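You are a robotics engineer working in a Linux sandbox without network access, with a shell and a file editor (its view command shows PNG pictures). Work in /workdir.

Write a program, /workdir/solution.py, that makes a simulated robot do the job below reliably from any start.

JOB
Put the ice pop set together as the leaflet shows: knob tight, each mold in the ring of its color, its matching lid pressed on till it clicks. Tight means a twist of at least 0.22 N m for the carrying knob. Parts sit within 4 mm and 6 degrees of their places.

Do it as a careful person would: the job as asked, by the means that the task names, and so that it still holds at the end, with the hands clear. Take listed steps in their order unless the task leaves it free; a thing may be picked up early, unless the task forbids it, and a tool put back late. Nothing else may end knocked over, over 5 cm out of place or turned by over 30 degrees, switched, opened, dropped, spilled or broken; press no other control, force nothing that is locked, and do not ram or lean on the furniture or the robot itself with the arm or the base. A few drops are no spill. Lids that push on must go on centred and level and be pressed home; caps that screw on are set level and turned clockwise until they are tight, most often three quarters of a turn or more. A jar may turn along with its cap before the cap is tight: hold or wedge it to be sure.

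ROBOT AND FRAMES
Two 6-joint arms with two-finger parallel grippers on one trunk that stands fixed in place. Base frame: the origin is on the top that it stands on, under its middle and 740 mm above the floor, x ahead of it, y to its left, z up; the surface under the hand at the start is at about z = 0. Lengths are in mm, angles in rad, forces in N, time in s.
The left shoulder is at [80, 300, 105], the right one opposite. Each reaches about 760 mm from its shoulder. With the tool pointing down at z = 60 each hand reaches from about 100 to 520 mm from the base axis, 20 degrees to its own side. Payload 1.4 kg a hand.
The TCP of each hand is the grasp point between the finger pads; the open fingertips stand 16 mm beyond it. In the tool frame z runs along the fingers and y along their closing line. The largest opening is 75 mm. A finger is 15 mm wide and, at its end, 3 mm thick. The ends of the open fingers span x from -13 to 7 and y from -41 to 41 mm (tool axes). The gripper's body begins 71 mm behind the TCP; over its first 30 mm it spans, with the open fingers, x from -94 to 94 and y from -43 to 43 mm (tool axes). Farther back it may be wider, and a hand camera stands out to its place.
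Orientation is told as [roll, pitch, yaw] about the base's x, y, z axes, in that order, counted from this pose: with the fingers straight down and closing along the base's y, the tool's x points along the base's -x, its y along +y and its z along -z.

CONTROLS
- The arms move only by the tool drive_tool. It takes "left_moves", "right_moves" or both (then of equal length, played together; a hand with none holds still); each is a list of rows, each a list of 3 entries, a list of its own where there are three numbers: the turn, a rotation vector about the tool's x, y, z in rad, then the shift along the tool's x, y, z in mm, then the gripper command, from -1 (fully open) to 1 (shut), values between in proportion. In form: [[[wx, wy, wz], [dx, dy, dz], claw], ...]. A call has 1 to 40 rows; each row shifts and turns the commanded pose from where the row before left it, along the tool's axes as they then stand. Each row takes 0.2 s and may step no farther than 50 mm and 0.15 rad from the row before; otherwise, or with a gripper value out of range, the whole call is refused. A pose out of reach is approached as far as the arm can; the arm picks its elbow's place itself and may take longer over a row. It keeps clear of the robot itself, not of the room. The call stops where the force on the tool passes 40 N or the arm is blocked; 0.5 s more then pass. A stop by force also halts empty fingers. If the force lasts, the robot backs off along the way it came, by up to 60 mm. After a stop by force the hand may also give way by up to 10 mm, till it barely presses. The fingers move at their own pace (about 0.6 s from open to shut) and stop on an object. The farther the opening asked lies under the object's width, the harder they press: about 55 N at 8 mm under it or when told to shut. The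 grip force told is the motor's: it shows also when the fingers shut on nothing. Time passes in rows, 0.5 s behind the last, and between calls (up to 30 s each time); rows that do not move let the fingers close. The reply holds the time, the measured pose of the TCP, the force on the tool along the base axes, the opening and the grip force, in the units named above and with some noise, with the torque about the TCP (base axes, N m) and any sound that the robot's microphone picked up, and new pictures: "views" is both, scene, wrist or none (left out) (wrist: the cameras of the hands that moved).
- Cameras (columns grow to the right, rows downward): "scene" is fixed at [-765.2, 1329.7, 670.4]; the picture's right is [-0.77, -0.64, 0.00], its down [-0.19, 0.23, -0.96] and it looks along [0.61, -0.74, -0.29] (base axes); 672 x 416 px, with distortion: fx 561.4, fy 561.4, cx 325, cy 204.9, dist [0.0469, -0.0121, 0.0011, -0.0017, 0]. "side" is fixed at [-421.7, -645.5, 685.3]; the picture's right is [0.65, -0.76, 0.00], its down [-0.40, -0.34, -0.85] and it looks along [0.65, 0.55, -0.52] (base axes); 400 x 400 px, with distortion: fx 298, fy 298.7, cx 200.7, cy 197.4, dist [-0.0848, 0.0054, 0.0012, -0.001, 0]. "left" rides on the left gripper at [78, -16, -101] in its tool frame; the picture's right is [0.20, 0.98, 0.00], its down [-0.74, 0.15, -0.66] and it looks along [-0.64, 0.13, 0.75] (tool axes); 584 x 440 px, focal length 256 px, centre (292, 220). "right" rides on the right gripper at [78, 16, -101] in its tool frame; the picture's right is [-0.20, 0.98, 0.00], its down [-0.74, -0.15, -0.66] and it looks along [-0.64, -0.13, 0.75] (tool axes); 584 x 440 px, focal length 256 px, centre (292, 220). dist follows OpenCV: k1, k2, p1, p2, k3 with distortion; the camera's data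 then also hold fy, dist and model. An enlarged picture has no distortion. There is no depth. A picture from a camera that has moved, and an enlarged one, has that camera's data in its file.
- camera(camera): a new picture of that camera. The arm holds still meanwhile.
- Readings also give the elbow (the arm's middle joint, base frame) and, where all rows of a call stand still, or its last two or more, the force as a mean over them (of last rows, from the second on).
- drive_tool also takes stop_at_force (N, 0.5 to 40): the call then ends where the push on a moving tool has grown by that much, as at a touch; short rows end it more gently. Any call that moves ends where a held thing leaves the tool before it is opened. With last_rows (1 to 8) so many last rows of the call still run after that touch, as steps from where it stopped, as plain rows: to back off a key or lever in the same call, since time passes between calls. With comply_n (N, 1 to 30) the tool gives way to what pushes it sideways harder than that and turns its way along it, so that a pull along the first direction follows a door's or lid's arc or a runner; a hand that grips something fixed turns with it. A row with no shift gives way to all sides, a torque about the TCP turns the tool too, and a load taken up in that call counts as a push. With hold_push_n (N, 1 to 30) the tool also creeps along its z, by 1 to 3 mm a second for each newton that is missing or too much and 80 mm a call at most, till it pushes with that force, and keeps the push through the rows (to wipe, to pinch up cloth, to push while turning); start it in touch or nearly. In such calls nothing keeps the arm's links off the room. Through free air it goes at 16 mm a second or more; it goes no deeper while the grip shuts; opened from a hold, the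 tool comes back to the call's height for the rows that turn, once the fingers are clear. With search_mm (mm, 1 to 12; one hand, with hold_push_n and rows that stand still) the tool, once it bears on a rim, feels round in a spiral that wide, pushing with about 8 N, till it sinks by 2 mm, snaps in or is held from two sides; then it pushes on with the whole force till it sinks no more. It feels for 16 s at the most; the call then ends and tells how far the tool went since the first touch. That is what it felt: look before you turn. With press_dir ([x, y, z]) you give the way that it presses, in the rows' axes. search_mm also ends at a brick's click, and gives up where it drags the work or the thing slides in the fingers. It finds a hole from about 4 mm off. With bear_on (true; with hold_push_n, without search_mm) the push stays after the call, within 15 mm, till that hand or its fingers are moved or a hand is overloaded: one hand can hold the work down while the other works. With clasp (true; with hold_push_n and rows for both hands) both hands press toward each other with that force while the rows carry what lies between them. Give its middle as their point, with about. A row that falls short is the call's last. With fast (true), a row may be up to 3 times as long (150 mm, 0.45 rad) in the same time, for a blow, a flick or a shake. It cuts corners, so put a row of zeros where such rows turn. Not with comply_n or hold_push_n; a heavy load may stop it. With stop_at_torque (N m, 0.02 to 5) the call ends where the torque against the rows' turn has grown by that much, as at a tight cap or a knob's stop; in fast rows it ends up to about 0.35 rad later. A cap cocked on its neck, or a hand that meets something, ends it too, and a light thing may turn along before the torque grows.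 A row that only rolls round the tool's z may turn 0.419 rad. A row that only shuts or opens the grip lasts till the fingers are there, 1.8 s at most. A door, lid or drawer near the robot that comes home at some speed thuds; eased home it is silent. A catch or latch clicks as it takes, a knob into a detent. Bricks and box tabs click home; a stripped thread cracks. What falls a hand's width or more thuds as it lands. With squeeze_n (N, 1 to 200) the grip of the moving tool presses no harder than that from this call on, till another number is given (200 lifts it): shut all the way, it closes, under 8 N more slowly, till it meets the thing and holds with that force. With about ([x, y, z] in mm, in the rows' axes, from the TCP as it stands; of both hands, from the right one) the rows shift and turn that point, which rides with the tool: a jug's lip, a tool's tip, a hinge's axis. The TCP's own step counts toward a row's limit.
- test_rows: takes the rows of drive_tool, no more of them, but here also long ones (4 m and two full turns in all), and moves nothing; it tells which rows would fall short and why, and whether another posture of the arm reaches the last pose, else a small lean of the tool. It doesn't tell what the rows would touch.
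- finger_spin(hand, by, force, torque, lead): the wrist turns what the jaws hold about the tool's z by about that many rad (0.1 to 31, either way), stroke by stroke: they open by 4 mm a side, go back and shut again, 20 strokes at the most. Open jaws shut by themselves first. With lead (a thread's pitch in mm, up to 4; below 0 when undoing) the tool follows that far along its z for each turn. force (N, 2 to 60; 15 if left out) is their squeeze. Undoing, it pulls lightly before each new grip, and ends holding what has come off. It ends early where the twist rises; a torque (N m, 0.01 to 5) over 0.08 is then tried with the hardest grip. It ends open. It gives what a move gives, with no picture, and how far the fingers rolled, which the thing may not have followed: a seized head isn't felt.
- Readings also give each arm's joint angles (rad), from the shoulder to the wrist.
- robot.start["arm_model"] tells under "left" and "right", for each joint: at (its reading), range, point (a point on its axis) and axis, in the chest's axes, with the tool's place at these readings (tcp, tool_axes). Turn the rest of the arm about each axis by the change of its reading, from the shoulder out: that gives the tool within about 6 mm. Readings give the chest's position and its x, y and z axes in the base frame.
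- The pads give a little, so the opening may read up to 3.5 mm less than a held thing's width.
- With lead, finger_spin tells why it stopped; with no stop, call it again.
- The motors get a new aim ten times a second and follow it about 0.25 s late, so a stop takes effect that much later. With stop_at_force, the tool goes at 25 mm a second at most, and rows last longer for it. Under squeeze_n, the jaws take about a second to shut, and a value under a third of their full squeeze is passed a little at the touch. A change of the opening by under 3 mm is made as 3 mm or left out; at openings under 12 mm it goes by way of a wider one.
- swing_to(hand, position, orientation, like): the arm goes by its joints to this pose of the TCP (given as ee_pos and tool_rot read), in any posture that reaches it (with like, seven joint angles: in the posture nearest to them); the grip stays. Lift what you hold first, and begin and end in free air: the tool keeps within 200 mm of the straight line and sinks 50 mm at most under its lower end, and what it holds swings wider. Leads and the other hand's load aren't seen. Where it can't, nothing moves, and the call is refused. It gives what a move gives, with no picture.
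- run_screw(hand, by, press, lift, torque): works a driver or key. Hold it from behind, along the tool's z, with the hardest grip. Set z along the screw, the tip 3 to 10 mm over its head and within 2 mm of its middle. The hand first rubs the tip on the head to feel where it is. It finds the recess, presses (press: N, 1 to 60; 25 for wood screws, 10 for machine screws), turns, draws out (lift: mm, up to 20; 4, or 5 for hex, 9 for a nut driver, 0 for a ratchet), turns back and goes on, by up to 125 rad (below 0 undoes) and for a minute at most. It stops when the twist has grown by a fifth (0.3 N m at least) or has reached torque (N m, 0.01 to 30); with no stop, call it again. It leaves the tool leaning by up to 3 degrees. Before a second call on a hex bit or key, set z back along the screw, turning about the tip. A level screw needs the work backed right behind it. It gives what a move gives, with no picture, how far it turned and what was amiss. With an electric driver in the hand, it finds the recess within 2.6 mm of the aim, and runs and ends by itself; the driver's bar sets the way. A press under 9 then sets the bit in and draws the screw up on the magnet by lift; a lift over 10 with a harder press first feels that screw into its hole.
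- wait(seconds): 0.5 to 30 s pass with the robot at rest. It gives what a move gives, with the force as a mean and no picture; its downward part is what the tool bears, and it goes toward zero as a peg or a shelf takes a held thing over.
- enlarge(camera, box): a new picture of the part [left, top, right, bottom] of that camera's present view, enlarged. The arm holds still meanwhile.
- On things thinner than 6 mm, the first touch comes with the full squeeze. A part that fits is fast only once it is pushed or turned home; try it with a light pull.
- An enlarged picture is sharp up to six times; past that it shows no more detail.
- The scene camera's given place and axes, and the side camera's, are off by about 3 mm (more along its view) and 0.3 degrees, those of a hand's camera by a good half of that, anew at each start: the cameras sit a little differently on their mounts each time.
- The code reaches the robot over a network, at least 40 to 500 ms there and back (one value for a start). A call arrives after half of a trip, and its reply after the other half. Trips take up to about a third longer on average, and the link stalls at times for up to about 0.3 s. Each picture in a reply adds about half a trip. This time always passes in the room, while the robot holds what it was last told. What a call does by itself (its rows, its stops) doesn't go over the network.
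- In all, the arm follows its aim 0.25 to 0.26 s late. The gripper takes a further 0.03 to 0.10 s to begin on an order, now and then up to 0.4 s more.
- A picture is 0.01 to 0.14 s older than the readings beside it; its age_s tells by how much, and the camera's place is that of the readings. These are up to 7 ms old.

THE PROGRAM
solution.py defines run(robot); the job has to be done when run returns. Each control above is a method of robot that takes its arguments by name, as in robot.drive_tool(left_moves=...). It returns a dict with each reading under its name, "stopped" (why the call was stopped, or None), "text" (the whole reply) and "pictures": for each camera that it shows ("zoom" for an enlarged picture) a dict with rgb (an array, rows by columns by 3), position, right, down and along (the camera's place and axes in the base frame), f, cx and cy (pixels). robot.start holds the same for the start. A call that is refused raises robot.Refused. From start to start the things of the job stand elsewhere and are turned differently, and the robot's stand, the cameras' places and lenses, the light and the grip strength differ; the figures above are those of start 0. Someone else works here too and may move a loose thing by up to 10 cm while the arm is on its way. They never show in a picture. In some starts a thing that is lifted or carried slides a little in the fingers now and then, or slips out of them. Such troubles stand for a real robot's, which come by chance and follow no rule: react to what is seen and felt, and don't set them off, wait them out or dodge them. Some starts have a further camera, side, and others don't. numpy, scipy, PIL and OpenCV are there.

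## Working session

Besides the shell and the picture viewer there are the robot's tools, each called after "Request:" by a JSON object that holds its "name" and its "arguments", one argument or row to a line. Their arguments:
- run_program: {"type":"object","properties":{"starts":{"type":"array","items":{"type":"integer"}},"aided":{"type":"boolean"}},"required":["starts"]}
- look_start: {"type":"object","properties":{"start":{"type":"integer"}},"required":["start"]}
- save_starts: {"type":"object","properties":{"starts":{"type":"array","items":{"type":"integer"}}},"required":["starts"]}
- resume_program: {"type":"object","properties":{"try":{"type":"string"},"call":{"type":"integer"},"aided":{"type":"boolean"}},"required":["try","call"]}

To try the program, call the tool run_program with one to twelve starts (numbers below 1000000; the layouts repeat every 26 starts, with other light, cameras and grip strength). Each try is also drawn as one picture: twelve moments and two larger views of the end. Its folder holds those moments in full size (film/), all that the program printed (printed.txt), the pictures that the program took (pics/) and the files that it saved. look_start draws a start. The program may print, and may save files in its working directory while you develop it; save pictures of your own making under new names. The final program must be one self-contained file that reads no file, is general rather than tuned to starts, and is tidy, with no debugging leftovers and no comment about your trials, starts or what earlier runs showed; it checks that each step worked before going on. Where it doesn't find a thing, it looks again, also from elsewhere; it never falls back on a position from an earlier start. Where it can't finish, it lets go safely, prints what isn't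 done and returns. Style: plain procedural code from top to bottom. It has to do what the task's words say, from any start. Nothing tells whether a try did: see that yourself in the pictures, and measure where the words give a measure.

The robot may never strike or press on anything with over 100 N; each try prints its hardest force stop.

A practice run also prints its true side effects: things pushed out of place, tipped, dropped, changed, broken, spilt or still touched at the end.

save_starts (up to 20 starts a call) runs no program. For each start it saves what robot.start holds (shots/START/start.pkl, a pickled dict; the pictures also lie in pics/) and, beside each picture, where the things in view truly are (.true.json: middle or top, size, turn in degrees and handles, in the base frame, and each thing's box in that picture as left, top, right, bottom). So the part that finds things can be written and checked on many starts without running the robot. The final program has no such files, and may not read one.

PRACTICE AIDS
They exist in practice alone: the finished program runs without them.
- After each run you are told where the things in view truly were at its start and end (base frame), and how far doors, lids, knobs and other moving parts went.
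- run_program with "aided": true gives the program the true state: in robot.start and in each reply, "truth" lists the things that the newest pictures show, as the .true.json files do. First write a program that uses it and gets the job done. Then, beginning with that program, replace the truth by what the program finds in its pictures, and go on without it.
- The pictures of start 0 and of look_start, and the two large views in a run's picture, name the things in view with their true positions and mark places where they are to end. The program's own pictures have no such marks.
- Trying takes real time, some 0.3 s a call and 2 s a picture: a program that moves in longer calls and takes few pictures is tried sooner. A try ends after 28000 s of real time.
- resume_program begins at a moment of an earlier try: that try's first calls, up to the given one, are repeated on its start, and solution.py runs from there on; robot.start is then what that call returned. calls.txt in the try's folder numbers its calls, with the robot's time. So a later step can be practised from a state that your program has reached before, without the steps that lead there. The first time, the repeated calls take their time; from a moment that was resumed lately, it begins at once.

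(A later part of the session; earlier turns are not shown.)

```bash
cd /workdir && sed -n 1680,2060p solution.py
```

```text
    if not gripping(hand):
        set_grip(hand, width + PLAY)
        doubt(name)
        raise Trouble(f'the fingers missed the {name}')
    held = inverse(true_tool(hand)) @ thing['pose']
    held[1, 3] -= apply(held @ grip, [PAD])[0, 1]  # the fingers centre it
    assume(name, thing['pose'], np.zeros(6))
    arms[hand]['holds'], thing['held'] = name, held
    rise(hand)
    if not gripping(hand):
        raise Trouble(f'the {name} has slipped out')
    return measure_held(hand, photograph(hand, hull_points(name)), 1)


def easiest_for_held(hand, places, hovers=HOVERS):
    name = arms[hand]['holds']
    return easiest(hand, name, places, inverse(things[name]['held']), arms[hand]['width'], hovers)


def let_go(hand):
    """Stop pushing, open the fingers a little, go straight up and see where the part has come to rest."""
    arm = arms[hand]
    name, arm['holds'] = arm['holds'], None
    assume(name, things[name]['pose'], np.array([2.5, 2.5, 2.5, 0.04, 0.04, 0.04]))
    doubt(name)
    command(hand, [arm['q']])
    set_grip(hand, arm['width'] + PLAY)
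    rise(hand)
    glance(hand)


def set_down(hand, name, places):
    """Leave the held part on the table, at one of these places."""
    places = (places.reshape(-1, 1, 4, 4) @ SIDES).reshape(-1, 4, 4)
    best, lift = easiest_for_held(hand, places)
    place = places[best]
    travel(hand, joints_for(hand, tool_for(name, place, lift)))
    glance(hand)
    easiest_for_held(hand, place, (lift - 5,))
    if room_round(hull_points(name, place), 0, known(name)).min() < 3:
        raise Trouble(f'the spot for the {name} is no longer free')
    slide(hand, tool_for(name, place, 8), 50)
    slide(hand, tool_for(name, place, -2), 15)
    let_go(hand)


def shove(name, hand, grip, stroke):
    """Push a part along the table."""
    reach_round(hand, name, grip, -PLAY)
    slide(hand, shift(stroke) @ true_tool(hand), 30)
    slide(hand, shift(-0.08 * stroke) @ true_tool(hand), 30)
    rise(hand)
    things[name]['pose'] = shift(stroke) @ things[name]['pose']
    lose(name)


def put_aside(hand, name):
    """Leave the held part on a free spot: resting if it can be, else just as it hangs."""
    places = spare_places(name)
    try:
        return set_down(hand, name, places)
    except Trouble:
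        if arms[hand]['adrift']:
            raise
    hanging = shift(-hull_points(name).mean(0)) @ things[name]['pose']
    hanging[2, 3] -= hull_points(name, hanging)[:, 2].min() - 2
    places = (shift(places[:, :3, 3] * (1, 1, 0))[:, None] @ SIDES @ hanging).reshape(-1, 4, 4)
    set_down(hand, name, places[easiest_for_held(hand, places)[0]])


def recover():
    """After a trouble: draw the hands back and empty them."""
    for hand, arm in arms.items():
        name = arm['holds']
        if arm['adrift']:
            resync(hand)
        if name and not gripping(hand):
            arm['holds'] = None
            lose(name)
        if not arm['holds'] and arm['claw'] == 1 and arm['opening'] > 4:
            set_grip(hand, arm['opening'] + PLAY)
        room, height = clearance(hand, arm['q'][None], arm['opening'], [arm['holds']], load_of(hand))
        if room[0] < 15 or height[0] < 40:
            rise(hand)
        if arm['holds']:
            measure_held(hand, photograph(hand), 1)
            put_aside(hand, name)


# ---------------------------------------------------------------- fitting parts

# For each kind, heights over its place: to look from, to aim from, to steer for, and to count as on.
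STAGES = {'carrier': (50, 20, -8, 3.5), 'knob': (40, 21, 1, 11), 'mold': (HOVER, 14, -6, 4),
          'lid': (HOVER, 13, 0, 7)}
# How far a part that is on may lie off its place: along x, y and z, and tilted about x and y.
SEAT_PLAY = {'carrier': (0.4, 0.4, 0.3, 0.004, 0.004), 'knob': (0.5, 0.5, 10, 0.02, 0.02),
             'mold': (0.9, 0.9, 0.3, 0.004, 0.004), 'lid': (1, 1, 3, 0.02, 0.02)}
TIGHT = 0.42  # N m, as read: well over what is asked, with room for the joints' friction
TIPS = np.array([7.0, 0.0, 16.0])  # the fingertips' edge that is lowest when the tool leans outward


def off_place(name):
    """How far a part is beside and above its place, and how much it is tilted."""
    pose, goal = things[name]['pose'], goal_of(name)
    middle = [(0, 0, 0 if name == 'carrier' else LID_SHOULDER)]
    miss = (apply(pose, middle) - apply(goal, middle))[0]
    return np.hypot(*miss[:2]), miss[2], angle_between(pose[:3, 2], goal[:3, 2])


def is_on(name):
    """Whether a part sits on its place, if not yet fast."""
    beside, above, tilt = off_place(name)
    return beside < 6 and above < STAGES[things[name]['kind']][3] and tilt < 0.09


def bearing_down(hand, q, point, force):
    """How far the joints' commands must lie beyond a posture to press straight down at a point."""
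    frames = true_frames(hand, q)
    levers = np.cross(joint_axes(frames), point - frames[..., :6, :3, 3])[..., 2]
    return -1e-3 * force * levers / STIFFNESS


def lower_onto_place(hand, name):
    """Bring the held part over its place and lower it in stages, aiming anew at each."""
    kind = things[name]['kind']
    high, low, end, _ = STAGES[kind]
    turns = SIDES[::4] if kind == 'carrier' else SIDES
    turned = turns[easiest_for_held(hand, goal_of(name) @ turns, (high,))[0]]

    def aim(lift):
        return tool_for(name, goal_of(name) @ turned, lift)

    def centre(lift, within):
        mouth = apply(things[name]['held'], [(0, 0, 50 if kind == 'lid' else 0)])[0]
        settle(hand, aim(lift), within, 5, mouth)

    travel(hand, joints_for(hand, aim(high)))
    if 'stand' not in glance(hand):
        doubt('stand')
        raise Trouble('the stand is not where it was')
    easiest_for_held(hand, goal_of(name) @ turned, (high - 10,))
    centre(high - 5, 2.0)
    for _ in range(3):
        slide(hand, aim(low), 40)
        glance(hand)
        centre(low, 0.9)
        slide(hand, aim(end), 15)
        glance(hand)
        if is_on(name):
            return
    raise Trouble(f'the {name} does not go onto its place')


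def press_lid(name):
    """Press on a lid with a fingertip on each side of its handle, harder and harder till it clicks."""
    lid, width, hovers = things[name], GRIPS['lid'][0][0], (32.0, 48.0)
    leans = shift(0, 0, LID_TOP + 4) @ turn('y', -np.radians(np.arange(7.5, 46, 7.5))) @ DOWN @ shift(-TIPS)
    grips, costs = (SIDES @ leans[:, None]).reshape(-1, 4, 4), []
    for hand in HANDS:
        yielding = bearing_down(hand, joints_for(hand, lid['pose'] @ grips), lid['pose'][:3, 3], 40)
        costs.append(station_costs(hand, name, lid['pose'], grips, width, hovers)[0]
                     + 6 * np.linalg.norm(yielding, axis=1))
    if np.min(costs) >= NEVER:
        raise Blocked(f'no hand can press on the {name}', lid['pose'])
    k, best = divmod(np.argmin(costs), len(grips))
    hand = HANDS[k]
    reach_round(hand, name, grips[best], width, hovers)
    set_grip(hand, 22)
    above = true_tool(hand)
    slide(hand, shift(0, 0, -5) @ lid['pose'] @ grips[best], 15)
    touching, tips = arms[hand]['command'], apply(above, [TIPS])[0]
    for force in range(5, 41, 5):
        pressing = touching + bearing_down(hand, touching, tips, force)
        if command(hand, [pressing] * 2)['stopped'] or lid['clicked']:
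            break
    if arms[hand]['adrift']:
        resync(hand)
    else:
        command(hand, between(pressing, touching, 4))
    slide(hand, above, 30)
    set_grip(hand, width + PLAY)
    rise(hand, 48)
    assume(name, lid['pose'], np.array([1.5, 1.5, 2.5, 0.03, 0.03, 0.03]))
    glance(hand)
    if not lid['clicked']:
        lid.update(placed=False, votes=1)
        raise Trouble(f'the {name} has not clicked')


def knob_strokes():
    """The hand, and its grips along the longest clockwise stroke that it can make on the knob."""
    knob, best = things['knob']['pose'], (0, None, None)
    leans, widths, _, fitting = grips_of('knob')
    for hand in HANDS:
        facing = azimuth(knob[:3, 3] - foot(hand)[:3, 3]) - azimuth(knob[:3, 0])
        for grip in leans[fitting & (leans[:, 0, 2] > 0.2) & (leans[:, 0, 2] < 0.55)]:
            grips = turn('z', facing + np.arange(15, -16, -1) * 0.1) @ grip
            fine = station_costs(hand, 'knob', knob, grips, widths[0], (10,), spare=0.1, room=3)[0] < NEVER
            fine[:] = [fine[min(k, 15):max(k, 15) + 1].all() for k in range(31)]
            worth = fine.sum() - 10 * grip[0, 2]
            if fine.sum() > 8 and worth > best[0]:
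                best = worth, hand, grips[fine]
    if best[1] is None:
        raise Blocked('no hand can turn the knob', knob)
    return best[1:]


def tighten_knob():
    """Screw the knob down stroke by stroke, bearing on it so that the stand doesn't turn along."""
    hand, grips = knob_strokes()
    arm, knob, width = arms[hand], things['knob'], GRIPS['knob'][0][0]
    stroke, middle = np.arange(len(grips)) * -0.1, len(grips) // 2

    def postures(angles):
        level = aligned(knob['pose'], UP)
        level[:2, 3] = goal_of('knob')[:2, 3]
        return joints_for(hand, level @ turn('z', angles) @ grips[0])

    def pressed(angles, force):
        q = postures(angles)
        return with_lead(hand, q) + bearing_down(hand, q, knob['pose'][:3, 3], force)

    reach_round(hand, 'knob', grips[middle], width, (32,))
    at, snug, tight = stroke[middle], False, False
    for _ in range(int(60 / -stroke[-1]) + 4):
        follow(hand, postures(np.linspace(at, 0, int(-at / 0.14) + 2)))
        assume('knob', knob['pose'], np.array([1.5, 1.5, 1.5, 0.02, 0.02, 0.001]))
        if 'knob' in glance(hand) and not is_on('knob'):
            break
        settle(hand, true_tool(hand, postures(0.0)), 1.2, 2)
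        set_grip(hand, 0, squeeze_n=36)
        if not gripping(hand):
            break
        if snug:  # go on in small steps and read the twist after each
            for step in pressed(np.arange(0, -0.7, -0.035), 20):
                stopped = command(hand, [step])['stopped']
                tight = not stopped and arm['twist'] > TIGHT
                if tight or stopped:
                    break
            snug = False
        else:
            steps = pressed(stroke, 14)
            command(hand, steps[:2])
            snug = bool(command(hand, steps[2:], stop_at_torque=0.15)['stopped']) or arm['twist'] > 0.22
        angles = np.arange(0, stroke[-1] - 0.1, -0.02)
        at = angles[np.abs(postures(angles) - arm['q']).max(1).argmin()]
        if not arm['adrift']:
            command(hand, between(arm['command'], postures(at), 2))
        set_grip(hand, width + 14)
        if arm['adrift']:
            resync(hand)
        if tight:
            break
    set_grip(hand, width + PLAY)
    rise(hand, 40)
    assume('knob', knob['pose'], np.array([1.5, 1.5, 2.5, 0.02, 0.02, 0.001]))
    loosen(on_stand(), 3, 0.1)
    if 'stand' not in glance(hand):
        doubt('stand')
    if not tight or off_place('knob')[1] > 3:
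        knob.update(placed=False, votes=1)
        raise Trouble('the knob is not tight')


# ---------------------------------------------------------------- the job

STEPS = [['carrier'], ['knob']] + [[f'{color} {kind}' for color in colors]
                                   for kind in ('mold', 'lid') for colors in (COLORS[:3], COLORS[3:])]


def undone():
    """The parts still to be fitted, step by step."""
    steps = [[name for name in step if not things[name]['fast']] for step in STEPS]
    return [step for step in steps if step]


def find(name):
    """Make sure of a part, of the stand, and of all else that is in doubt, since it may be in the way."""
    for other, thing in things.items():
        if other in (name, 'stand') or not (thing['sought'] or thing['placed']):
            look_for(other)
        if other in (name, 'stand') and not thing['votes']:
            raise Trouble(f'the {other} is nowhere to be seen')


def carry(name, hand, grip, width, via):
    """Carry a part to a spot on the table, or into its place if there is none."""
    world['part'] = name
    seen = pick_up(hand, name, grip, width)
    if via is not None:
        return set_down(hand, name, via)
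    if not seen:
        raise Trouble(f'the {name} is not seen in the fingers')
    lower_onto_place(hand, name)
    let_go(hand)


def make_room(name, spot):
    """Push a part off a tight spot that it lies on, or else carry the nearest other loose part away."""
    if np.array_equal(spot, things[name]['pose'][:3, 3]) and not things[name]['placed']:
        with contextlib.suppress(Blocked):
            return shove(name, *plan_shove(name))
    loose = [other for other in known(name, *on_stand()) if things[other]['kind'] in GRIPS]
    away = {other: np.linalg.norm((hull_points(other) - spot)[:, :2], axis=1).min() for other in loose}
    for other in sorted((other for other in loose if away[other] < 150), key=away.get):
        with contextlib.suppress(Blocked):
            return carry(other, *plan_route(other, spot))
    raise Blocked(f'no room can be made for the {name}', shift(spot))


def advance(name):
    """Do the next thing that a part needs: find it, make room for it, carry it on, or make it fast."""
    thing, world['part'] = things[name], name
    find(name)
    try:
        if not (thing['placed'] or is_on(name)):
            tie_to_table(name)
            widen_table(name)
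            return carry(name, *plan_route(name))
        tie(name, goal_of(name), SEAT_PLAY[thing['kind']], base_of(name))
        thing['placed'] = True
        if thing['kind'] == 'knob':
            tighten_knob()
        if thing['kind'] == 'lid':
            press_lid(name)
        thing['fast'] = True
    except Blocked as blocked:
        if not thing['troubles']:  # the other parts of its step go first
            raise
        make_room(name, blocked.spot)


def clear_up():
    """Get the hands free and clear after a trouble, even if that brings new ones."""
    for _ in range(4):
        try:
            return recover()
        except Trouble as trouble:
            print(f'{trouble}; drawing back')
    for hand, arm in arms.items():
        if arm['holds']:
            with contextlib.suppress(Trouble):
                rise(hand, -300)
                let_go(hand)


def attempt(step, *arguments):
    """Run a step; after a trouble, tell of it and get the hands free. True if the step worked."""
    try:
        step(*arguments)
    except Trouble as trouble:
        print(trouble)
        if world['part'] and not isinstance(trouble, Blocked):
            things[world['part']]['failed'].append(world['aim'])
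        clear_up()
        return False
    return True


def run(robot):
    wake_up(robot)
    any(attempt(survey) for _ in range(3))
    for _ in range(120):
        if not undone():
            break
        name = min(undone()[0], key=lambda name: things[name]['troubles'])
        if things[name]['troubles'] >= 8:
            break
        things[name]['troubles'] += not attempt(advance, name)
    for hand in HANDS:
        any(attempt(travel, hand, PARKED) for _ in range(3))
    print('not done: ' + ', '.join(sum(undone(), [])) if undone() else 'the set is put together')
```

```bash
cd /workdir && cat dev/build.py; for f in src/p*.py; do echo "== $f"; head -2 $f | cat -A | cut -c1-80; tail -2 $f | cat -A | cut -c1-80; done
```

```text
import glob
src=''.join(open(f).read() for f in sorted(glob.glob('/workdir/src/p*.py')))
open('/workdir/dev/lib.py','w').write(src.rstrip()+'\n')
== src/p1_geometry.py
"""Puts the ice pop set together: carrier, knob, molds and lids, in the leaflet'
$
$
$
== src/p2_shapes.py
# ---------------------------------------------------------------- shapes$
$
$
$
== src/p3_motion.py
# ---------------------------------------------------------------- motion$
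$
$
$
== src/p4_vision.py
# ---------------------------------------------------------------- pictures$
$
    move_stand(guesses[np.argmax(counts)] if found else before)$
    return found and bool(confirm_stand(view, 8, 0.12))$
== src/p5_planning.py
# ---------------------------------------------------------------- room to move$
$
        raise Blocked(f'no hand can push the {name}', pose)$
    return best[1:]$
== src/p6_handling.py
# ---------------------------------------------------------------- looking round
$
$
$
== src/p7_job.py
# ---------------------------------------------------------------- fitting parts
$
        any(attempt(travel, hand, PARKED) for _ in range(3))$
    print('not done: ' + ', '.join(sum(undone(), [])) if undone() else 'the set 
```

```bash
cd /workdir && cat > dev/build.py <<'E'
import glob
src='\n\n\n'.join(open(f).read().strip('\n') for f in sorted(glob.glob('/workdir/src/p*.py')))
open('/workdir/dev/lib.py','w').write(src.rstrip()+'\n')
E
python dev/build.py && cp dev/lib.py solution.py && python -m py_compile solution.py && wc -l solution.py && awk 'length>112' solution.py | wc -l && grep -n -B3 -A1 '^# -----' solution.py | head -90 && md5sum solution.py && cp -r src src_030
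```

```text
2055 solution.py
0
18-things = {}  # by name: kind, shape, pose and the way it rests
19-
20-
21:# ---------------------------------------------------------------- poses
22-
--
90-    return [a.ravel() for a in np.meshgrid(*axes, indexing='ij')]
91-
92-
93:# ---------------------------------------------------------------- the arms
94-
--
152-    return np.c_[np.cross(axes, pivot - points), axes].T
153-
154-
155:# ---------------------------------------------------------------- calibration
156-
--
283-    view['pose'] = camera_pose(view['hand'], view['q'])
284-
285-
286:# ---------------------------------------------------------------- shapes
287-
--
474-    return apply(thing['pose'] if pose is None else pose, points)
475-
476-
477:# ---------------------------------------------------------------- motion
478-
--
663-        balance_white(hand, start['pictures'][hand])
664-
665-
666:# ---------------------------------------------------------------- pictures
667-
--
756-    return np.where(paint == WHITE, bright - 1.5 * saturation, np.where(paint == BLACK, -bright, colored))
757-
758-
759:# ---------------------------------------------------------------- fitting outlines
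760-
--
900-                weight=weight[:6, :6] - np.outer(bias, weight[6, :6]), pull=pull[:6] - bias * pull[6])
901-
902-
903:# ---------------------------------------------------------------- finding things
904-
--
1054-    return found and bool(confirm_stand(view, 8, 0.12))
1055-
1056-
1057:# ---------------------------------------------------------------- room to move
1058-
--
1181-    return np.minimum(room, room_to_robot(hand, q, balls)), (z - sizes).min(1)
1182-
1183-
1184:# ---------------------------------------------------------------- ways through the air
1185-
--
1241-    raise Trouble(f'the {hand} arm finds no clear way')
1242-
1243-
1244:# ---------------------------------------------------------------- grips and routes
1245-
--
1422-    return best[1:]
1423-
1424-
1425:# ---------------------------------------------------------------- looking round
1426-
--
1620-    return seen
1621-
1622-
1623:# ---------------------------------------------------------------- taking and leaving parts
1624-
--
1770-            put_aside(hand, name)
1771-
1772-
1773:# ---------------------------------------------------------------- fitting parts
1774-
--
1945-        raise Trouble('the knob is not tight')
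1946-
1947-
1948:# ---------------------------------------------------------------- the job
1949-
4eabf8e45220ea707549909d65f85fe6  solution.py
```

Request:
{"name": "run_program", "arguments": {
  "starts": [33,50,51,55,56,60,63,66,67,68,69,72],
  "aided": false
}}

```text
start 33: the program ran to its end; ended at 1145 s after 634 calls; force stops 0; side effects: none; picture: runs/030_start33/film.png
truly, at the start (base frame, mm): ice pop stand middle [314.0, -201.0, 45.0], turned -170.0 degrees; mold carrier middle [207.0, -443.0, 9.0], turned 176.0 degrees; red ice pop mold middle [434.0, -7.0, 48.0], turned 43.0 degrees; orange ice pop mold middle [483.0, -471.0, 48.0], turned -106.0 degrees; yellow ice pop mold middle [105.0, 117.0, 48.0], turned 126.0 degrees; green ice pop mold middle [465.0, -111.0, 48.0], turned -11.0 degrees; blue ice pop mold middle [536.0, 246.0, 48.0], turned -161.0 degrees; purple ice pop mold middle [347.0, -674.0, 48.0], turned -77.0 degrees; carrying knob middle [112.0, -585.0, 16.0], turned 125.0 degrees; red ice pop lid middle [57.0, -145.0, 18.0], turned -129.0 degrees; orange ice pop lid middle [386.0, 290.0, 18.0], turned 110.0 degrees; yellow ice pop lid middle [315.0, -57.0, 18.0], turned -156.0 degrees; green ice pop lid middle [142.0, -85.0, 18.0], turned -107.0 degrees; blue ice pop lid middle [355.0, 37.0, 56.0], turned -20.0 degrees; purple ice pop lid middle [490.0, 90.0, 18.0], turned -26.0 degrees; lid holder middle [287.0, 75.0, 29.0], turned -90.0 degrees
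truly, at the end (base frame, mm): ice pop stand middle [314.0, -201.0, 45.0], turned -168.0 degrees; mold carrier middle [314.0, -201.0, 64.0], turned -48.0 degrees; red ice pop mold middle [375.0, -187.0, 58.0], turned 23.0 degrees; orange ice pop mold middle [354.0, -248.0, 58.0], turned -16.0 degrees; yellow ice pop mold middle [294.0, -260.0, 58.0], turned 79.0 degrees; green ice pop mold middle [254.0, -213.0, 58.0], turned -42.0 degrees; blue ice pop mold middle [272.0, -155.0, 58.0], turned 139.0 degrees; purple ice pop mold middle [334.0, -142.0, 58.0], turned 25.0 degrees; carrying knob middle [314.0, -201.0, 103.0], turned -109.0 degrees; red ice pop lid middle [375.0, -187.0, 97.0], turned 154.0 degrees; orange ice pop lid middle [354.0, -248.0, 97.0], turned -99.0 degrees; yellow ice pop lid middle [294.0, -260.0, 97.0], turned 160.0 degrees; green ice pop lid middle [254.0, -213.0, 97.0], turned -156.0 degrees; blue ice pop lid middle [272.0, -155.0, 97.0], turned -40.0 degrees; purple ice pop lid middle [334.0, -142.0, 97.0], turned 65.0 degrees; lid holder middle [287.0, 75.0, 29.0], turned -90.0 degrees
the green lid does not go onto its place
the set is put together

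start 50: the program ran to its end; ended at 1209 s after 662 calls; force stops 0; side effects: none; picture: runs/030_start50/film.png
truly, at the start (base frame, mm): ice pop stand middle [339.0, -204.0, 45.0], turned -85.0 degrees; mold carrier middle [244.0, -424.0, 9.0], turned -5.0 degrees; red ice pop mold middle [583.0, 120.0, 48.0], turned 130.0 degrees; orange ice pop mold middle [489.0, -160.0, 48.0], turned 137.0 degrees; yellow ice pop mold middle [408.0, 231.0, 48.0], turned 118.0 degrees; green ice pop mold middle [493.0, -313.0, 48.0], turned 53.0 degrees; blue ice pop mold middle [403.0, 101.0, 48.0], turned 142.0 degrees; purple ice pop mold middle [527.0, -573.0, 48.0], turned 94.0 degrees; carrying knob middle [409.0, -496.0, 16.0], turned 153.0 degrees; red ice pop lid middle [501.0, 138.0, 18.0], turned 82.0 degrees; orange ice pop lid middle [86.0, 79.0, 18.0], turned -107.0 degrees; yellow ice pop lid middle [412.0, -10.0, 18.0], turned 27.0 degrees; green ice pop lid middle [480.0, -14.0, 18.0], turned 88.0 degrees; blue ice pop lid middle [277.0, 303.0, 18.0], turned -150.0 degrees; purple ice pop lid middle [131.0, -146.0, 18.0], turned 126.0 degrees; lid holder middle [287.0, 75.0, 29.0], turned -90.0 degrees
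truly, at the end (base frame, mm): ice pop stand middle [340.0, -204.0, 45.0], turned -85.0 degrees; mold carrier middle [340.0, -203.0, 64.0], turned 95.0 degrees; red ice pop mold middle [334.0, -143.0, 58.0], turned 107.0 degrees; orange ice pop mold middle [392.0, -168.0, 58.0], turned 129.0 degrees; yellow ice pop mold middle [396.0, -230.0, 58.0], turned -71.0 degrees; green ice pop mold middle [345.0, -265.0, 58.0], turned 116.0 degrees; blue ice pop mold middle [289.0, -240.0, 58.0], turned 88.0 degrees; purple ice pop mold middle [284.0, -177.0, 58.0], turned 98.0 degrees; carrying knob middle [340.0, -203.0, 103.0], turned -97.0 degrees; red ice pop lid middle [334.0, -143.0, 97.0], turned 178.0 degrees; orange ice pop lid middle [392.0, -168.0, 97.0], turned -169.0 degrees; yellow ice pop lid middle [396.0, -230.0, 97.0], turned 176.0 degrees; green ice pop lid middle [345.0, -265.0, 97.0], turned 161.0 degrees; blue ice pop lid middle [289.0, -240.0, 97.0], turned -122.0 degrees; purple ice pop lid middle [284.0, -177.0, 97.0], turned -167.0 degrees; lid holder middle [287.0, 75.0, 29.0], turned -90.0 degrees
the set is put together

start 51: the program ran to its end; ended at 1182 s after 653 calls; force stops 0; side effects: none; picture: runs/030_start51/film.png
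truly, at the start (base frame, mm): ice pop stand middle [350.0, -202.0, 45.0], turned -158.0 degrees; mold carrier middle [171.0, -504.0, 9.0], turned -93.0 degrees; red ice pop mold middle [57.0, 108.0, 48.0], turned -133.0 degrees; orange ice pop mold middle [158.0, -232.0, 48.0], turned 60.0 degrees; yellow ice pop mold middle [362.0, 175.0, 48.0], turned -100.0 degrees; green ice pop mold middle [343.0, -359.0, 48.0], turned 81.0 degrees; blue ice pop mold middle [337.0, -16.0, 48.0], turned 176.0 degrees; purple ice pop mold middle [429.0, -451.0, 48.0], turned -90.0 degrees; carrying knob middle [453.0, -620.0, 16.0], turned -33.0 degrees; red ice pop lid middle [192.0, 316.0, 18.0], turned -168.0 degrees; orange ice pop lid middle [507.0, 149.0, 18.0], turned 160.0 degrees; yellow ice pop lid middle [123.0, 19.0, 18.0], turned 133.0 degrees; green ice pop lid middle [152.0, -115.0, 18.0], turned -138.0 degrees; blue ice pop lid middle [516.0, 278.0, 18.0], turned 40.0 degrees; purple ice pop lid middle [408.0, 75.0, 18.0], turned 2.0 degrees; lid holder middle [237.0, 125.0, 29.0], turned -90.0 degrees
truly, at the end (base frame, mm): ice pop stand middle [350.0, -202.0, 45.0], turned -157.0 degrees; mold carrier middle [350.0, -203.0, 64.0], turned 23.0 degrees; red ice pop mold middle [406.0, -178.0, 58.0], turned 130.0 degrees; orange ice pop mold middle [400.0, -240.0, 58.0], turned 14.0 degrees; yellow ice pop mold middle [342.0, -263.0, 58.0], turned -136.0 degrees; green ice pop mold middle [292.0, -226.0, 58.0], turned 90.0 degrees; blue ice pop mold middle [301.0, -166.0, 58.0], turned 120.0 degrees; purple ice pop mold middle [357.0, -141.0, 58.0], turned -11.0 degrees; carrying knob middle [350.0, -202.0, 103.0], turned -128.0 degrees; red ice pop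 lid middle [406.0, -178.0, 97.0], turned 120.0 degrees; orange ice pop lid middle [400.0, -240.0, 97.0], turned -109.0 degrees; yellow ice pop lid middle [342.0, -263.0, 97.0], turned 161.0 degrees; green ice pop lid middle [292.0, -226.0, 97.0], turned 111.0 degrees; blue ice pop lid middle [301.0, -166.0, 97.0], turned -176.0 degrees; purple ice pop lid middle [357.0, -141.0, 97.0], turned 165.0 degrees; lid holder middle [237.0, 125.0, 29.0], turned -90.0 degrees
the set is put together

start 55: the program ran to its end; ended at 1090 s after 641 calls; force stops 0; side effects: none; picture: runs/030_start55/film.png
truly, at the start (base frame, mm): ice pop stand middle [297.0, -220.0, 45.0], turned -90.0 degrees; mold carrier middle [136.0, -563.0, 9.0], turned 112.0 degrees; red ice pop mold middle [371.0, 23.0, 48.0], turned -99.0 degrees; orange ice pop mold middle [456.0, -528.0, 48.0], turned -75.0 degrees; yellow ice pop mold middle [526.0, 161.0, 48.0], turned 95.0 degrees; green ice pop mold middle [320.0, -434.0, 48.0], turned -140.0 degrees; blue ice pop mold middle [128.0, 190.0, 48.0], turned 149.0 degrees; purple ice pop mold middle [375.0, -662.0, 48.0], turned -146.0 degrees; carrying knob middle [337.0, -564.0, 16.0], turned 99.0 degrees; red ice pop lid middle [109.0, -178.0, 18.0], turned -125.0 degrees; orange ice pop lid middle [437.0, 126.0, 18.0], turned 98.0 degrees; yellow ice pop lid middle [151.0, -391.0, 18.0], turned -176.0 degrees; green ice pop lid middle [443.0, -12.0, 18.0], turned 63.0 degrees; blue ice pop lid middle [327.0, 213.0, 18.0], turned 138.0 degrees; purple ice pop lid middle [176.0, 75.0, 55.0], turned 120.0 degrees; lid holder middle [249.0, 6.0, 29.0], turned -87.0 degrees
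truly, at the end (base frame, mm): ice pop stand middle [297.0, -220.0, 45.0], turned -89.0 degrees; mold carrier middle [297.0, -220.0, 64.0], turned -149.0 degrees; red ice pop mold middle [295.0, -157.0, 58.0], turned -88.0 degrees; orange ice pop mold middle [350.0, -188.0, 58.0], turned -43.0 degrees; yellow ice pop mold middle [350.0, -250.0, 58.0], turned 123.0 degrees; green ice pop mold middle [298.0, -283.0, 58.0], turned -46.0 degrees; blue ice pop mold middle [245.0, -252.0, 58.0], turned 59.0 degrees; purple ice pop mold middle [242.0, -190.0, 58.0], turned -97.0 degrees; carrying knob middle [297.0, -220.0, 103.0], turned 150.0 degrees; red ice pop lid middle [295.0, -157.0, 97.0], turned -142.0 degrees; orange ice pop lid middle [350.0, -188.0, 97.0], turned 58.0 degrees; yellow ice pop lid middle [350.0, -250.0, 97.0], turned 170.0 degrees; green ice pop lid middle [298.0, -283.0, 97.0], turned 158.0 degrees; blue ice pop lid middle [245.0, -252.0, 97.0], turned 149.0 degrees; purple ice pop lid middle [242.0, -190.0, 97.0], turned 75.0 degrees; lid holder middle [249.0, 6.0, 29.0], turned -87.0 degrees
the right arm was stopped: stopped in row 9 (right hand): the held thing left the tool; the commanded pose is now the measured one
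the orange lid is not where it was
the set is put together

start 56: the program ran to its end; ended at 1252 s after 713 calls; force stops 0; side effects: none; picture: runs/030_start56/film.png
truly, at the start (base frame, mm): ice pop stand middle [340.0, -170.0, 45.0], turned -89.0 degrees; mold carrier middle [326.0, -404.0, 9.0], turned -79.0 degrees; red ice pop mold middle [476.0, -32.0, 48.0], turned 15.0 degrees; orange ice pop mold middle [155.0, -123.0, 48.0], turned -176.0 degrees; yellow ice pop mold middle [113.0, 156.0, 48.0], turned -1.0 degrees; green ice pop mold middle [465.0, -634.0, 48.0], turned 55.0 degrees; blue ice pop mold middle [472.0, 311.0, 48.0], turned -109.0 degrees; purple ice pop mold middle [483.0, -536.0, 48.0], turned -112.0 degrees; carrying knob middle [471.0, -419.0, 16.0], turned -5.0 degrees; red ice pop lid middle [377.0, 140.0, 18.0], turned 115.0 degrees; orange ice pop lid middle [422.0, 48.0, 18.0], turned -120.0 degrees; yellow ice pop lid middle [243.0, -37.0, 55.0], turned -91.0 degrees; green ice pop lid middle [111.0, 13.0, 18.0], turned -177.0 degrees; blue ice pop lid middle [324.0, 268.0, 18.0], turned -135.0 degrees; purple ice pop lid middle [557.0, 141.0, 18.0], turned 52.0 degrees; lid holder middle [287.0, 75.0, 29.0], turned -90.0 degrees
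truly, at the end (base frame, mm): ice pop stand middle [340.0, -171.0, 45.0], turned -89.0 degrees; mold carrier middle [340.0, -170.0, 64.0], turned -29.0 degrees; red ice pop mold middle [339.0, -109.0, 58.0], turned 1.0 degrees; orange ice pop mold middle [394.0, -138.0, 58.0], turned 153.0 degrees; yellow ice pop mold middle [393.0, -201.0, 58.0], turned -16.0 degrees; green ice pop mold middle [342.0, -233.0, 58.0], turned 132.0 degrees; blue ice pop mold middle [286.0, -203.0, 58.0], turned -141.0 degrees; purple ice pop mold middle [285.0, -139.0, 58.0], turned -112.0 degrees; carrying knob middle [340.0, -171.0, 103.0], turned -180.0 degrees; red ice pop lid middle [339.0, -109.0, 97.0], turned 171.0 degrees; orange ice pop lid middle [394.0, -138.0, 97.0], turned 112.0 degrees; yellow ice pop lid middle [393.0, -201.0, 97.0], turned -170.0 degrees; green ice pop lid middle [342.0, -233.0, 97.0], turned -112.0 degrees; blue ice pop lid middle [286.0, -203.0, 97.0], turned -45.0 degrees; purple ice pop lid middle [285.0, -139.0, 97.0], turned -121.0 degrees; lid holder middle [287.0, 75.0, 29.0], turned -90.0 degrees
the right arm was stopped: stopped in row 6 (right hand): the held thing left the tool; the commanded pose is now the measured one
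the yellow mold is not where it was
no hand can well take the red lid
the red lid is not where it was
the green lid is not seen in the fingers
the left arm was stopped: stopped in row 5 (left hand): the held thing left the tool; the commanded pose is now the measured one
the set is put together

start 60: the program ran to its end; ended at 1450 s after 735 calls; force stops 0; side effects: none; picture: runs/030_start60/film.png
truly, at the start (base frame, mm): ice pop stand middle [347.0, -70.0, 45.0], turned -90.0 degrees; mold carrier middle [260.0, -295.0, 9.0], turned -28.0 degrees; red ice pop mold middle [210.0, 380.0, 48.0], turned -175.0 degrees; orange ice pop mold middle [275.0, -460.0, 48.0], turned -110.0 degrees; yellow ice pop mold middle [26.0, 130.0, 17.0], turned 145.0 degrees; green ice pop mold middle [444.0, -535.0, 48.0], turned -55.0 degrees; blue ice pop mold middle [561.0, 309.0, 48.0], turned -11.0 degrees; purple ice pop mold middle [364.0, -509.0, 48.0], turned 159.0 degrees; carrying knob middle [445.0, -195.0, 16.0], turned -6.0 degrees; red ice pop lid middle [422.0, 251.0, 18.0], turned 163.0 degrees; orange ice pop lid middle [548.0, 198.0, 18.0], turned -69.0 degrees; yellow ice pop lid middle [132.0, 68.0, 18.0], turned 160.0 degrees; green ice pop lid middle [124.0, -78.0, 18.0], turned 112.0 degrees; blue ice pop lid middle [460.0, 132.0, 18.0], turned 82.0 degrees; purple ice pop lid middle [403.0, 74.0, 18.0], turned 98.0 degrees; lid holder middle [287.0, 175.0, 29.0], turned -90.0 degrees
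truly, at the end (base frame, mm): ice pop stand middle [347.0, -70.0, 45.0], turned -90.0 degrees; mold carrier middle [347.0, -70.0, 64.0], turned -30.0 degrees; red ice pop mold middle [346.0, -9.0, 58.0], turned 70.0 degrees; orange ice pop mold middle [401.0, -40.0, 58.0], turned -36.0 degrees; yellow ice pop mold middle [401.0, -102.0, 58.0], turned -36.0 degrees; green ice pop mold middle [346.0, -131.0, 58.0], turned 32.0 degrees; blue ice pop mold middle [293.0, -102.0, 58.0], turned -41.0 degrees; purple ice pop mold middle [294.0, -39.0, 58.0], turned 169.0 degrees; carrying knob middle [347.0, -70.0, 103.0], turned -134.0 degrees; red ice pop lid middle [346.0, -9.0, 97.0], turned 112.0 degrees; orange ice pop lid middle [401.0, -40.0, 97.0], turned 160.0 degrees; yellow ice pop lid middle [401.0, -102.0, 97.0], turned -155.0 degrees; green ice pop lid middle [346.0, -131.0, 97.0], turned -145.0 degrees; blue ice pop lid middle [293.0, -102.0, 97.0], turned -84.0 degrees; purple ice pop lid middle [294.0, -39.0, 97.0], turned -136.0 degrees; lid holder middle [287.0, 175.0, 29.0], turned -90.0 degrees
the left arm was stopped: stopped in row 6 (left hand): the held thing left the tool; the commanded pose is now the measured one
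the set is put together

start 63: the program ran to its end; ended at 1706 s after 888 calls; force stops 0; side effects: none; picture: runs/030_start63/film.png
truly, at the start (base frame, mm): ice pop stand middle [347.0, 130.0, 45.0], turned -90.0 degrees; mold carrier middle [186.0, -87.0, 9.0], turned -72.0 degrees; red ice pop mold middle [502.0, 196.0, 48.0], turned -67.0 degrees; orange ice pop mold middle [403.0, -8.0, 48.0], turned -79.0 degrees; yellow ice pop mold middle [325.0, 554.0, 48.0], turned 72.0 degrees; green ice pop mold middle [355.0, -280.0, 48.0], turned -102.0 degrees; blue ice pop mold middle [496.0, 384.0, 48.0], turned 2.0 degrees; purple ice pop mold middle [210.0, -302.0, 48.0], turned 25.0 degrees; carrying knob middle [542.0, -216.0, 16.0], turned -157.0 degrees; red ice pop lid middle [477.0, 514.0, 18.0], turned -135.0 degrees; orange ice pop lid middle [164.0, 479.0, 18.0], turned 165.0 degrees; yellow ice pop lid middle [145.0, 192.0, 18.0], turned -150.0 degrees; green ice pop lid middle [429.0, 324.0, 18.0], turned 158.0 degrees; blue ice pop lid middle [202.0, 330.0, 26.0], turned -102.0 degrees; purple ice pop lid middle [177.0, 94.0, 18.0], turned 120.0 degrees; lid holder middle [287.0, 375.0, 29.0], turned -90.0 degrees
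truly, at the end (base frame, mm): ice pop stand middle [347.0, 130.0, 45.0], turned -90.0 degrees; mold carrier middle [347.0, 130.0, 64.0], turned -30.0 degrees; red ice pop mold middle [348.0, 193.0, 58.0], turned -92.0 degrees; orange ice pop mold middle [399.0, 162.0, 58.0], turned -34.0 degrees; yellow ice pop mold middle [400.0, 101.0, 58.0], turned 144.0 degrees; green ice pop mold middle [346.0, 68.0, 58.0], turned -56.0 degrees; blue ice pop mold middle [293.0, 98.0, 58.0], turned -14.0 degrees; purple ice pop mold middle [293.0, 162.0, 58.0], turned 129.0 degrees; carrying knob middle [347.0, 130.0, 103.0], turned -105.0 degrees; red ice pop lid middle [348.0, 193.0, 97.0], turned -126.0 degrees; orange ice pop lid middle [399.0, 162.0, 97.0], turned -76.0 degrees; yellow ice pop lid middle [400.0, 101.0, 97.0], turned -111.0 degrees; green ice pop lid middle [346.0, 68.0, 97.0], turned -142.0 degrees; blue ice pop lid middle [293.0, 98.0, 97.0], turned -165.0 degrees; purple ice pop lid middle [293.0, 162.0, 97.0], turned 145.0 degrees; lid holder middle [287.0, 375.0, 29.0], turned -90.0 degrees
the left arm was stopped: stopped in row 5 (left hand): the held thing left the tool; the commanded pose is now the measured one
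the yellow lid is nowhere to be seen
no hand can well take the blue lid
the set is put together

start 66: the program ran to its end; ended at 1110 s after 635 calls; force stops 0; side effects: none; picture: runs/030_start66/film.png
truly, at the start (base frame, mm): ice pop stand middle [350.0, -198.0, 45.0], turned -87.0 degrees; mold carrier middle [314.0, -456.0, 9.0], turned 89.0 degrees; red ice pop mold middle [157.0, -154.0, 48.0], turned -46.0 degrees; orange ice pop mold middle [499.0, -297.0, 48.0], turned 139.0 degrees; yellow ice pop mold middle [438.0, 187.0, 48.0], turned 57.0 degrees; green ice pop mold middle [534.0, -446.0, 48.0], turned 26.0 degrees; blue ice pop mold middle [55.0, -79.0, 48.0], turned 32.0 degrees; purple ice pop mold middle [422.0, -637.0, 48.0], turned -37.0 degrees; carrying knob middle [454.0, -521.0, 16.0], turned -133.0 degrees; red ice pop lid middle [440.0, 86.0, 18.0], turned -153.0 degrees; orange ice pop lid middle [126.0, 160.0, 18.0], turned 161.0 degrees; yellow ice pop lid middle [168.0, -282.0, 18.0], turned 92.0 degrees; green ice pop lid middle [336.0, 253.0, 18.0], turned 54.0 degrees; blue ice pop lid middle [495.0, -18.0, 18.0], turned -5.0 degrees; purple ice pop lid middle [380.0, -27.0, 18.0], turned -126.0 degrees; lid holder middle [287.0, 75.0, 29.0], turned -90.0 degrees
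truly, at the end (base frame, mm): ice pop stand middle [351.0, -197.0, 45.0], turned -86.0 degrees; mold carrier middle [350.0, -197.0, 64.0], turned 153.0 degrees; red ice pop mold middle [347.0, -136.0, 58.0], turned -1.0 degrees; orange ice pop mold middle [401.0, -162.0, 58.0], turned 140.0 degrees; yellow ice pop mold middle [406.0, -225.0, 58.0], turned 60.0 degrees; green ice pop mold middle [355.0, -259.0, 58.0], turned 90.0 degrees; blue ice pop mold middle [298.0, -232.0, 58.0], turned -83.0 degrees; purple ice pop mold middle [294.0, -169.0, 58.0], turned -17.0 degrees; carrying knob middle [351.0, -197.0, 103.0], turned -102.0 degrees; red ice pop lid middle [347.0, -136.0, 97.0], turned 129.0 degrees; orange ice pop lid middle [401.0, -162.0, 97.0], turned 153.0 degrees; yellow ice pop lid middle [406.0, -225.0, 97.0], turned -94.0 degrees; green ice pop lid middle [355.0, -259.0, 97.0], turned -153.0 degrees; blue ice pop lid middle [298.0, -232.0, 97.0], turned -89.0 degrees; purple ice pop lid middle [294.0, -169.0, 97.0], turned 149.0 degrees; lid holder middle [287.0, 75.0, 29.0], turned -90.0 degrees
the set is put together

start 67: the program ran to its end; ended at 1280 s after 731 calls; force stops 0; side effects: none; picture: runs/030_start67/film.png
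truly, at the start (base frame, mm): ice pop stand middle [297.0, -179.0, 45.0], turned -179.0 degrees; mold carrier middle [227.0, -403.0, 9.0], turned -15.0 degrees; red ice pop mold middle [497.0, 33.0, 48.0], turned -101.0 degrees; orange ice pop mold middle [387.0, -329.0, 48.0], turned -24.0 degrees; yellow ice pop mold middle [477.0, -150.0, 48.0], turned 160.0 degrees; green ice pop mold middle [235.0, -657.0, 48.0], turned -74.0 degrees; blue ice pop mold middle [571.0, 78.0, 48.0], turned 5.0 degrees; purple ice pop mold middle [386.0, -424.0, 48.0], turned 173.0 degrees; carrying knob middle [363.0, -626.0, 16.0], turned -115.0 degrees; red ice pop lid middle [355.0, 113.0, 56.0], turned -82.0 degrees; orange ice pop lid middle [72.0, 107.0, 18.0], turned -53.0 degrees; yellow ice pop lid middle [524.0, 203.0, 18.0], turned -132.0 degrees; green ice pop lid middle [405.0, -10.0, 18.0], turned -101.0 degrees; blue ice pop lid middle [203.0, 247.0, 18.0], turned -70.0 degrees; purple ice pop lid middle [376.0, 264.0, 18.0], turned 129.0 degrees; ice pop leaflet middle [636.0, -190.0, 133.0], turned -89.0 degrees
truly, at the end (base frame, mm): ice pop stand middle [297.0, -179.0, 45.0], turned -178.0 degrees; mold carrier middle [296.0, -179.0, 64.0], turned 2.0 degrees; red ice pop mold middle [358.0, -177.0, 58.0], turned -129.0 degrees; orange ice pop mold middle [328.0, -232.0, 58.0], turned 65.0 degrees; yellow ice pop mold middle [268.0, -234.0, 58.0], turned 148.0 degrees; green ice pop mold middle [235.0, -180.0, 58.0], turned -38.0 degrees; blue ice pop mold middle [264.0, -126.0, 58.0], turned -34.0 degrees; purple ice pop mold middle [326.0, -123.0, 58.0], turned -98.0 degrees; carrying knob middle [297.0, -179.0, 103.0], turned -146.0 degrees; red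 ice pop lid middle [358.0, -177.0, 97.0], turned -119.0 degrees; orange ice pop lid middle [328.0, -232.0, 97.0], turned 129.0 degrees; yellow ice pop lid middle [268.0, -234.0, 97.0], turned -55.0 degrees; green ice pop lid middle [235.0, -180.0, 97.0], turned 144.0 degrees; blue ice pop lid middle [264.0, -126.0, 97.0], turned 154.0 degrees; purple ice pop lid middle [326.0, -123.0, 97.0], turned 111.0 degrees; lid holder middle [287.0, 75.0, 29.0], turned -90.0 degrees
the right arm was stopped: stopped in row 6 (right hand): the held thing left the tool; the commanded pose is now the measured one
the purple mold does not go onto its place
the left arm was stopped: stopped in row 6 (left hand): the held thing left the tool; the commanded pose is now the measured one
the set is put together

start 68: the program ran to its end; ended at 1266 s after 623 calls; force stops 0; side effects: none; picture: runs/030_start68/film.png
truly, at the start (base frame, mm): ice pop stand middle [421.0, -128.0, 45.0], turned 178.0 degrees; mold carrier middle [242.0, -441.0, 9.0], turned 162.0 degrees; red ice pop mold middle [469.0, 80.0, 48.0], turned -81.0 degrees; orange ice pop mold middle [283.0, -169.0, 48.0], turned 51.0 degrees; yellow ice pop mold middle [445.0, 355.0, 48.0], turned 12.0 degrees; green ice pop mold middle [469.0, -316.0, 48.0], turned 41.0 degrees; blue ice pop mold middle [528.0, 278.0, 48.0], turned -21.0 degrees; purple ice pop mold middle [155.0, -215.0, 48.0], turned 10.0 degrees; carrying knob middle [594.0, -360.0, 16.0], turned -77.0 degrees; red ice pop lid middle [47.0, 133.0, 18.0], turned -66.0 degrees; orange ice pop lid middle [230.0, 44.0, 18.0], turned 140.0 degrees; yellow ice pop lid middle [357.0, 337.0, 18.0], turned -102.0 degrees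; green ice pop lid middle [150.0, -92.0, 18.0], turned 144.0 degrees; blue ice pop lid middle [172.0, 149.0, 18.0], turned -53.0 degrees; purple ice pop lid middle [218.0, -27.0, 18.0], turned -158.0 degrees; lid holder middle [287.0, 175.0, 29.0], turned -90.0 degrees
truly, at the end (base frame, mm): ice pop stand middle [421.0, -128.0, 45.0], turned 178.0 degrees; mold carrier middle [421.0, -128.0, 64.0], turned -122.0 degrees; red ice pop mold middle [482.0, -131.0, 58.0], turned -129.0 degrees; orange ice pop mold middle [451.0, -182.0, 58.0], turned 65.0 degrees; yellow ice pop mold middle [388.0, -182.0, 58.0], turned 0.0 degrees; green ice pop mold middle [359.0, -126.0, 58.0], turned 9.0 degrees; blue ice pop mold middle [392.0, -74.0, 58.0], turned -96.0 degrees; purple ice pop mold middle [452.0, -76.0, 58.0], turned 66.0 degrees; carrying knob middle [421.0, -128.0, 103.0], turned 125.0 degrees; red ice pop lid middle [482.0, -131.0, 97.0], turned -143.0 degrees; orange ice pop lid middle [451.0, -182.0, 97.0], turned -80.0 degrees; yellow ice pop lid middle [388.0, -182.0, 97.0], turned 93.0 degrees; green ice pop lid middle [359.0, -126.0, 97.0], turned 55.0 degrees; blue ice pop lid middle [392.0, -74.0, 97.0], turned 77.0 degrees; purple ice pop lid middle [452.0, -76.0, 97.0], turned 156.0 degrees; lid holder middle [287.0, 175.0, 29.0], turned -90.0 degrees
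the set is put together

start 69: the program ran to its end; ended at 1210 s after 701 calls; force stops 0; side effects: none; picture: runs/030_start69/film.png
truly, at the start (base frame, mm): ice pop stand middle [396.0, -104.0, 45.0], turned -93.0 degrees; mold carrier middle [319.0, -361.0, 9.0], turned 172.0 degrees; red ice pop mold middle [442.0, 79.0, 48.0], turned -163.0 degrees; orange ice pop mold middle [489.0, -412.0, 48.0], turned 96.0 degrees; yellow ice pop mold middle [498.0, 276.0, 48.0], turned 3.0 degrees; green ice pop mold middle [460.0, -277.0, 48.0], turned -102.0 degrees; blue ice pop mold middle [570.0, 143.0, 48.0], turned 105.0 degrees; purple ice pop mold middle [295.0, -628.0, 48.0], turned 136.0 degrees; carrying knob middle [469.0, -476.0, 16.0], turned 9.0 degrees; red ice pop lid middle [136.0, -6.0, 18.0], turned -77.0 degrees; orange ice pop lid middle [281.0, 327.0, 18.0], turned 157.0 degrees; yellow ice pop lid middle [108.0, -126.0, 18.0], turned 100.0 degrees; green ice pop lid middle [240.0, -129.0, 18.0], turned 49.0 degrees; blue ice pop lid middle [449.0, 169.0, 26.0], turned -166.0 degrees; purple ice pop lid middle [156.0, 165.0, 18.0], turned 60.0 degrees; lid holder middle [302.0, 119.0, 29.0], turned -86.0 degrees
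truly, at the end (base frame, mm): ice pop stand middle [395.0, -104.0, 45.0], turned -91.0 degrees; mold carrier middle [395.0, -104.0, 64.0], turned -91.0 degrees; red ice pop mold middle [395.0, -42.0, 58.0], turned -179.0 degrees; orange ice pop mold middle [449.0, -75.0, 58.0], turned 104.0 degrees; yellow ice pop mold middle [449.0, -137.0, 58.0], turned 35.0 degrees; green ice pop mold middle [394.0, -166.0, 58.0], turned -49.0 degrees; blue ice pop mold middle [340.0, -135.0, 58.0], turned 92.0 degrees; purple ice pop mold middle [342.0, -71.0, 58.0], turned 151.0 degrees; carrying knob middle [395.0, -104.0, 103.0], turned -179.0 degrees; red ice pop lid middle [395.0, -42.0, 97.0], turned 172.0 degrees; orange ice pop lid middle [449.0, -75.0, 97.0], turned 122.0 degrees; yellow ice pop lid middle [449.0, -137.0, 97.0], turned -81.0 degrees; green ice pop lid middle [394.0, -166.0, 97.0], turned -77.0 degrees; blue ice pop lid middle [340.0, -135.0, 97.0], turned 22.0 degrees; purple ice pop lid middle [342.0, -71.0, 97.0], turned 173.0 degrees; lid holder middle [302.0, 119.0, 29.0], turned -86.0 degrees
the set is put together

start 72: the program ran to its end; ended at 1234 s after 693 calls; force stops 0; side effects: none; picture: runs/030_start72/film.png
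truly, at the start (base frame, mm): ice pop stand middle [339.0, -160.0, 45.0], turned -91.0 degrees; mold carrier middle [253.0, -430.0, 9.0], turned -134.0 degrees; red ice pop mold middle [118.0, 125.0, 48.0], turned -7.0 degrees; orange ice pop mold middle [482.0, -406.0, 48.0], turned 28.0 degrees; yellow ice pop mold middle [490.0, 56.0, 48.0], turned -62.0 degrees; green ice pop mold middle [486.0, -231.0, 48.0], turned -6.0 degrees; blue ice pop mold middle [407.0, 76.0, 48.0], turned 128.0 degrees; purple ice pop mold middle [446.0, -500.0, 48.0], turned -101.0 degrees; carrying knob middle [131.0, -611.0, 16.0], turned 148.0 degrees; red ice pop lid middle [387.0, 338.0, 18.0], turned 29.0 degrees; orange ice pop lid middle [132.0, -58.0, 18.0], turned 139.0 degrees; yellow ice pop lid middle [618.0, 115.0, 18.0], turned 5.0 degrees; green ice pop lid middle [277.0, 260.0, 18.0], turned -66.0 degrees; blue ice pop lid middle [414.0, 2.0, 18.0], turned 37.0 degrees; purple ice pop lid middle [434.0, 191.0, 18.0], turned -133.0 degrees; lid holder middle [287.0, 75.0, 29.0], turned -90.0 degrees
truly, at the end (base frame, mm): ice pop stand middle [339.0, -160.0, 45.0], turned -90.0 degrees; mold carrier middle [339.0, -160.0, 64.0], turned -90.0 degrees; red ice pop mold middle [338.0, -98.0, 58.0], turned -23.0 degrees; orange ice pop mold middle [393.0, -129.0, 58.0], turned 44.0 degrees; yellow ice pop mold middle [393.0, -191.0, 58.0], turned -37.0 degrees; green ice pop mold middle [339.0, -221.0, 58.0], turned 47.0 degrees; blue ice pop mold middle [286.0, -190.0, 58.0], turned 95.0 degrees; purple ice pop mold middle [287.0, -129.0, 58.0], turned -100.0 degrees; carrying knob middle [339.0, -160.0, 103.0], turned -165.0 degrees; red ice pop lid middle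 [338.0, -98.0, 97.0], turned 69.0 degrees; orange ice pop lid middle [393.0, -129.0, 97.0], turned 153.0 degrees; yellow ice pop lid middle [393.0, -191.0, 97.0], turned 64.0 degrees; green ice pop lid middle [339.0, -221.0, 97.0], turned -110.0 degrees; blue ice pop lid middle [286.0, -190.0, 97.0], turned 174.0 degrees; purple ice pop lid middle [287.0, -129.0, 97.0], turned 145.0 degrees; lid holder middle [287.0, 75.0, 29.0], turned -90.0 degrees
the right arm was stopped: stopped in row 9 (right hand): the held thing left the tool; the commanded pose is now the measured one
the right hand has no room for the orange lid there
the left arm was stopped: stopped in row 6 (left hand): the held thing left the tool; the commanded pose is now the measured one
the left arm was stopped: stopped in row 8 (left hand): the held thing left the tool; the commanded pose is now the measured one
the set is put together
```

```bash
cd /workdir && md5sum solution.py dev/lib.py && ls runs | grep '^030' && ls runs/030_start63 && ls runs/030_start63/film && head -5 runs/030_start63/calls.txt && tail -5 runs/030_start63/calls.txt && cat runs/030_start63/printed.txt && cat dev/t36.py
```

```text
4eabf8e45220ea707549909d65f85fe6  solution.py
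4eabf8e45220ea707549909d65f85fe6  dev/lib.py
030_start33
030_start50
030_start51
030_start55
030_start56
030_start60
030_start63
030_start66
030_start67
030_start68
030_start69
030_start72
calls.txt
film
film.png
pics
printed.txt
solution.py
00_0s.png
01_47s.png
02_96s.png
03_166s.png
04_269s.png
05_391s.png
06_599s.png
07_794s.png
08_986s.png
09_1221s.png
10_1426s.png
11_1706s.png
1 1.3 s drive_tool
2 5.0 s drive_tool
3 5.9 s swing_to
4 7.2 s drive_tool
5 10.9 s drive_tool
884 1698.9 s drive_tool
885 1699.0 s camera
886 1702.4 s drive_tool
887 1704.5 s drive_tool
888 1705.6 s drive_tool
the left arm was stopped: stopped in row 5 (left hand): the held thing left the tool; the commanded pose is now the measured one
the yellow lid is nowhere to be seen
no hand can well take the blue lid
the set is put together
"snaps and knob twist per run"
from harness import *
import glob
for d in sorted(glob.glob('/workdir/runs/'+sys.argv[1]+'_*')):
    run=d.split('/')[-1];L=log_of(run);txt=open(d+'/log.txt').read()
    k=int(re.search(r'(\d+) +\d+ == checkpoint knob',txt)[1])
    tw=[max(l[3]['left_wrist_torque'][2],l[3]['right_wrist_torque'][2]) for l in L if k-14<=l[0]<=k and 'clock' in l[3]]
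    heard=[str(l[3]['heard']) for l in L if l[3].get('heard')]
    F=max(np.linalg.norm(l[3][h+'_wrist_force']) for l in L if 'clock' in l[3] for h in HANDS)
    print(run,'twist',max(tw),'snaps',sum('snap' in h for h in heard),'other',[h for h in heard if 'snap' not in h],'max force',round(F))
```

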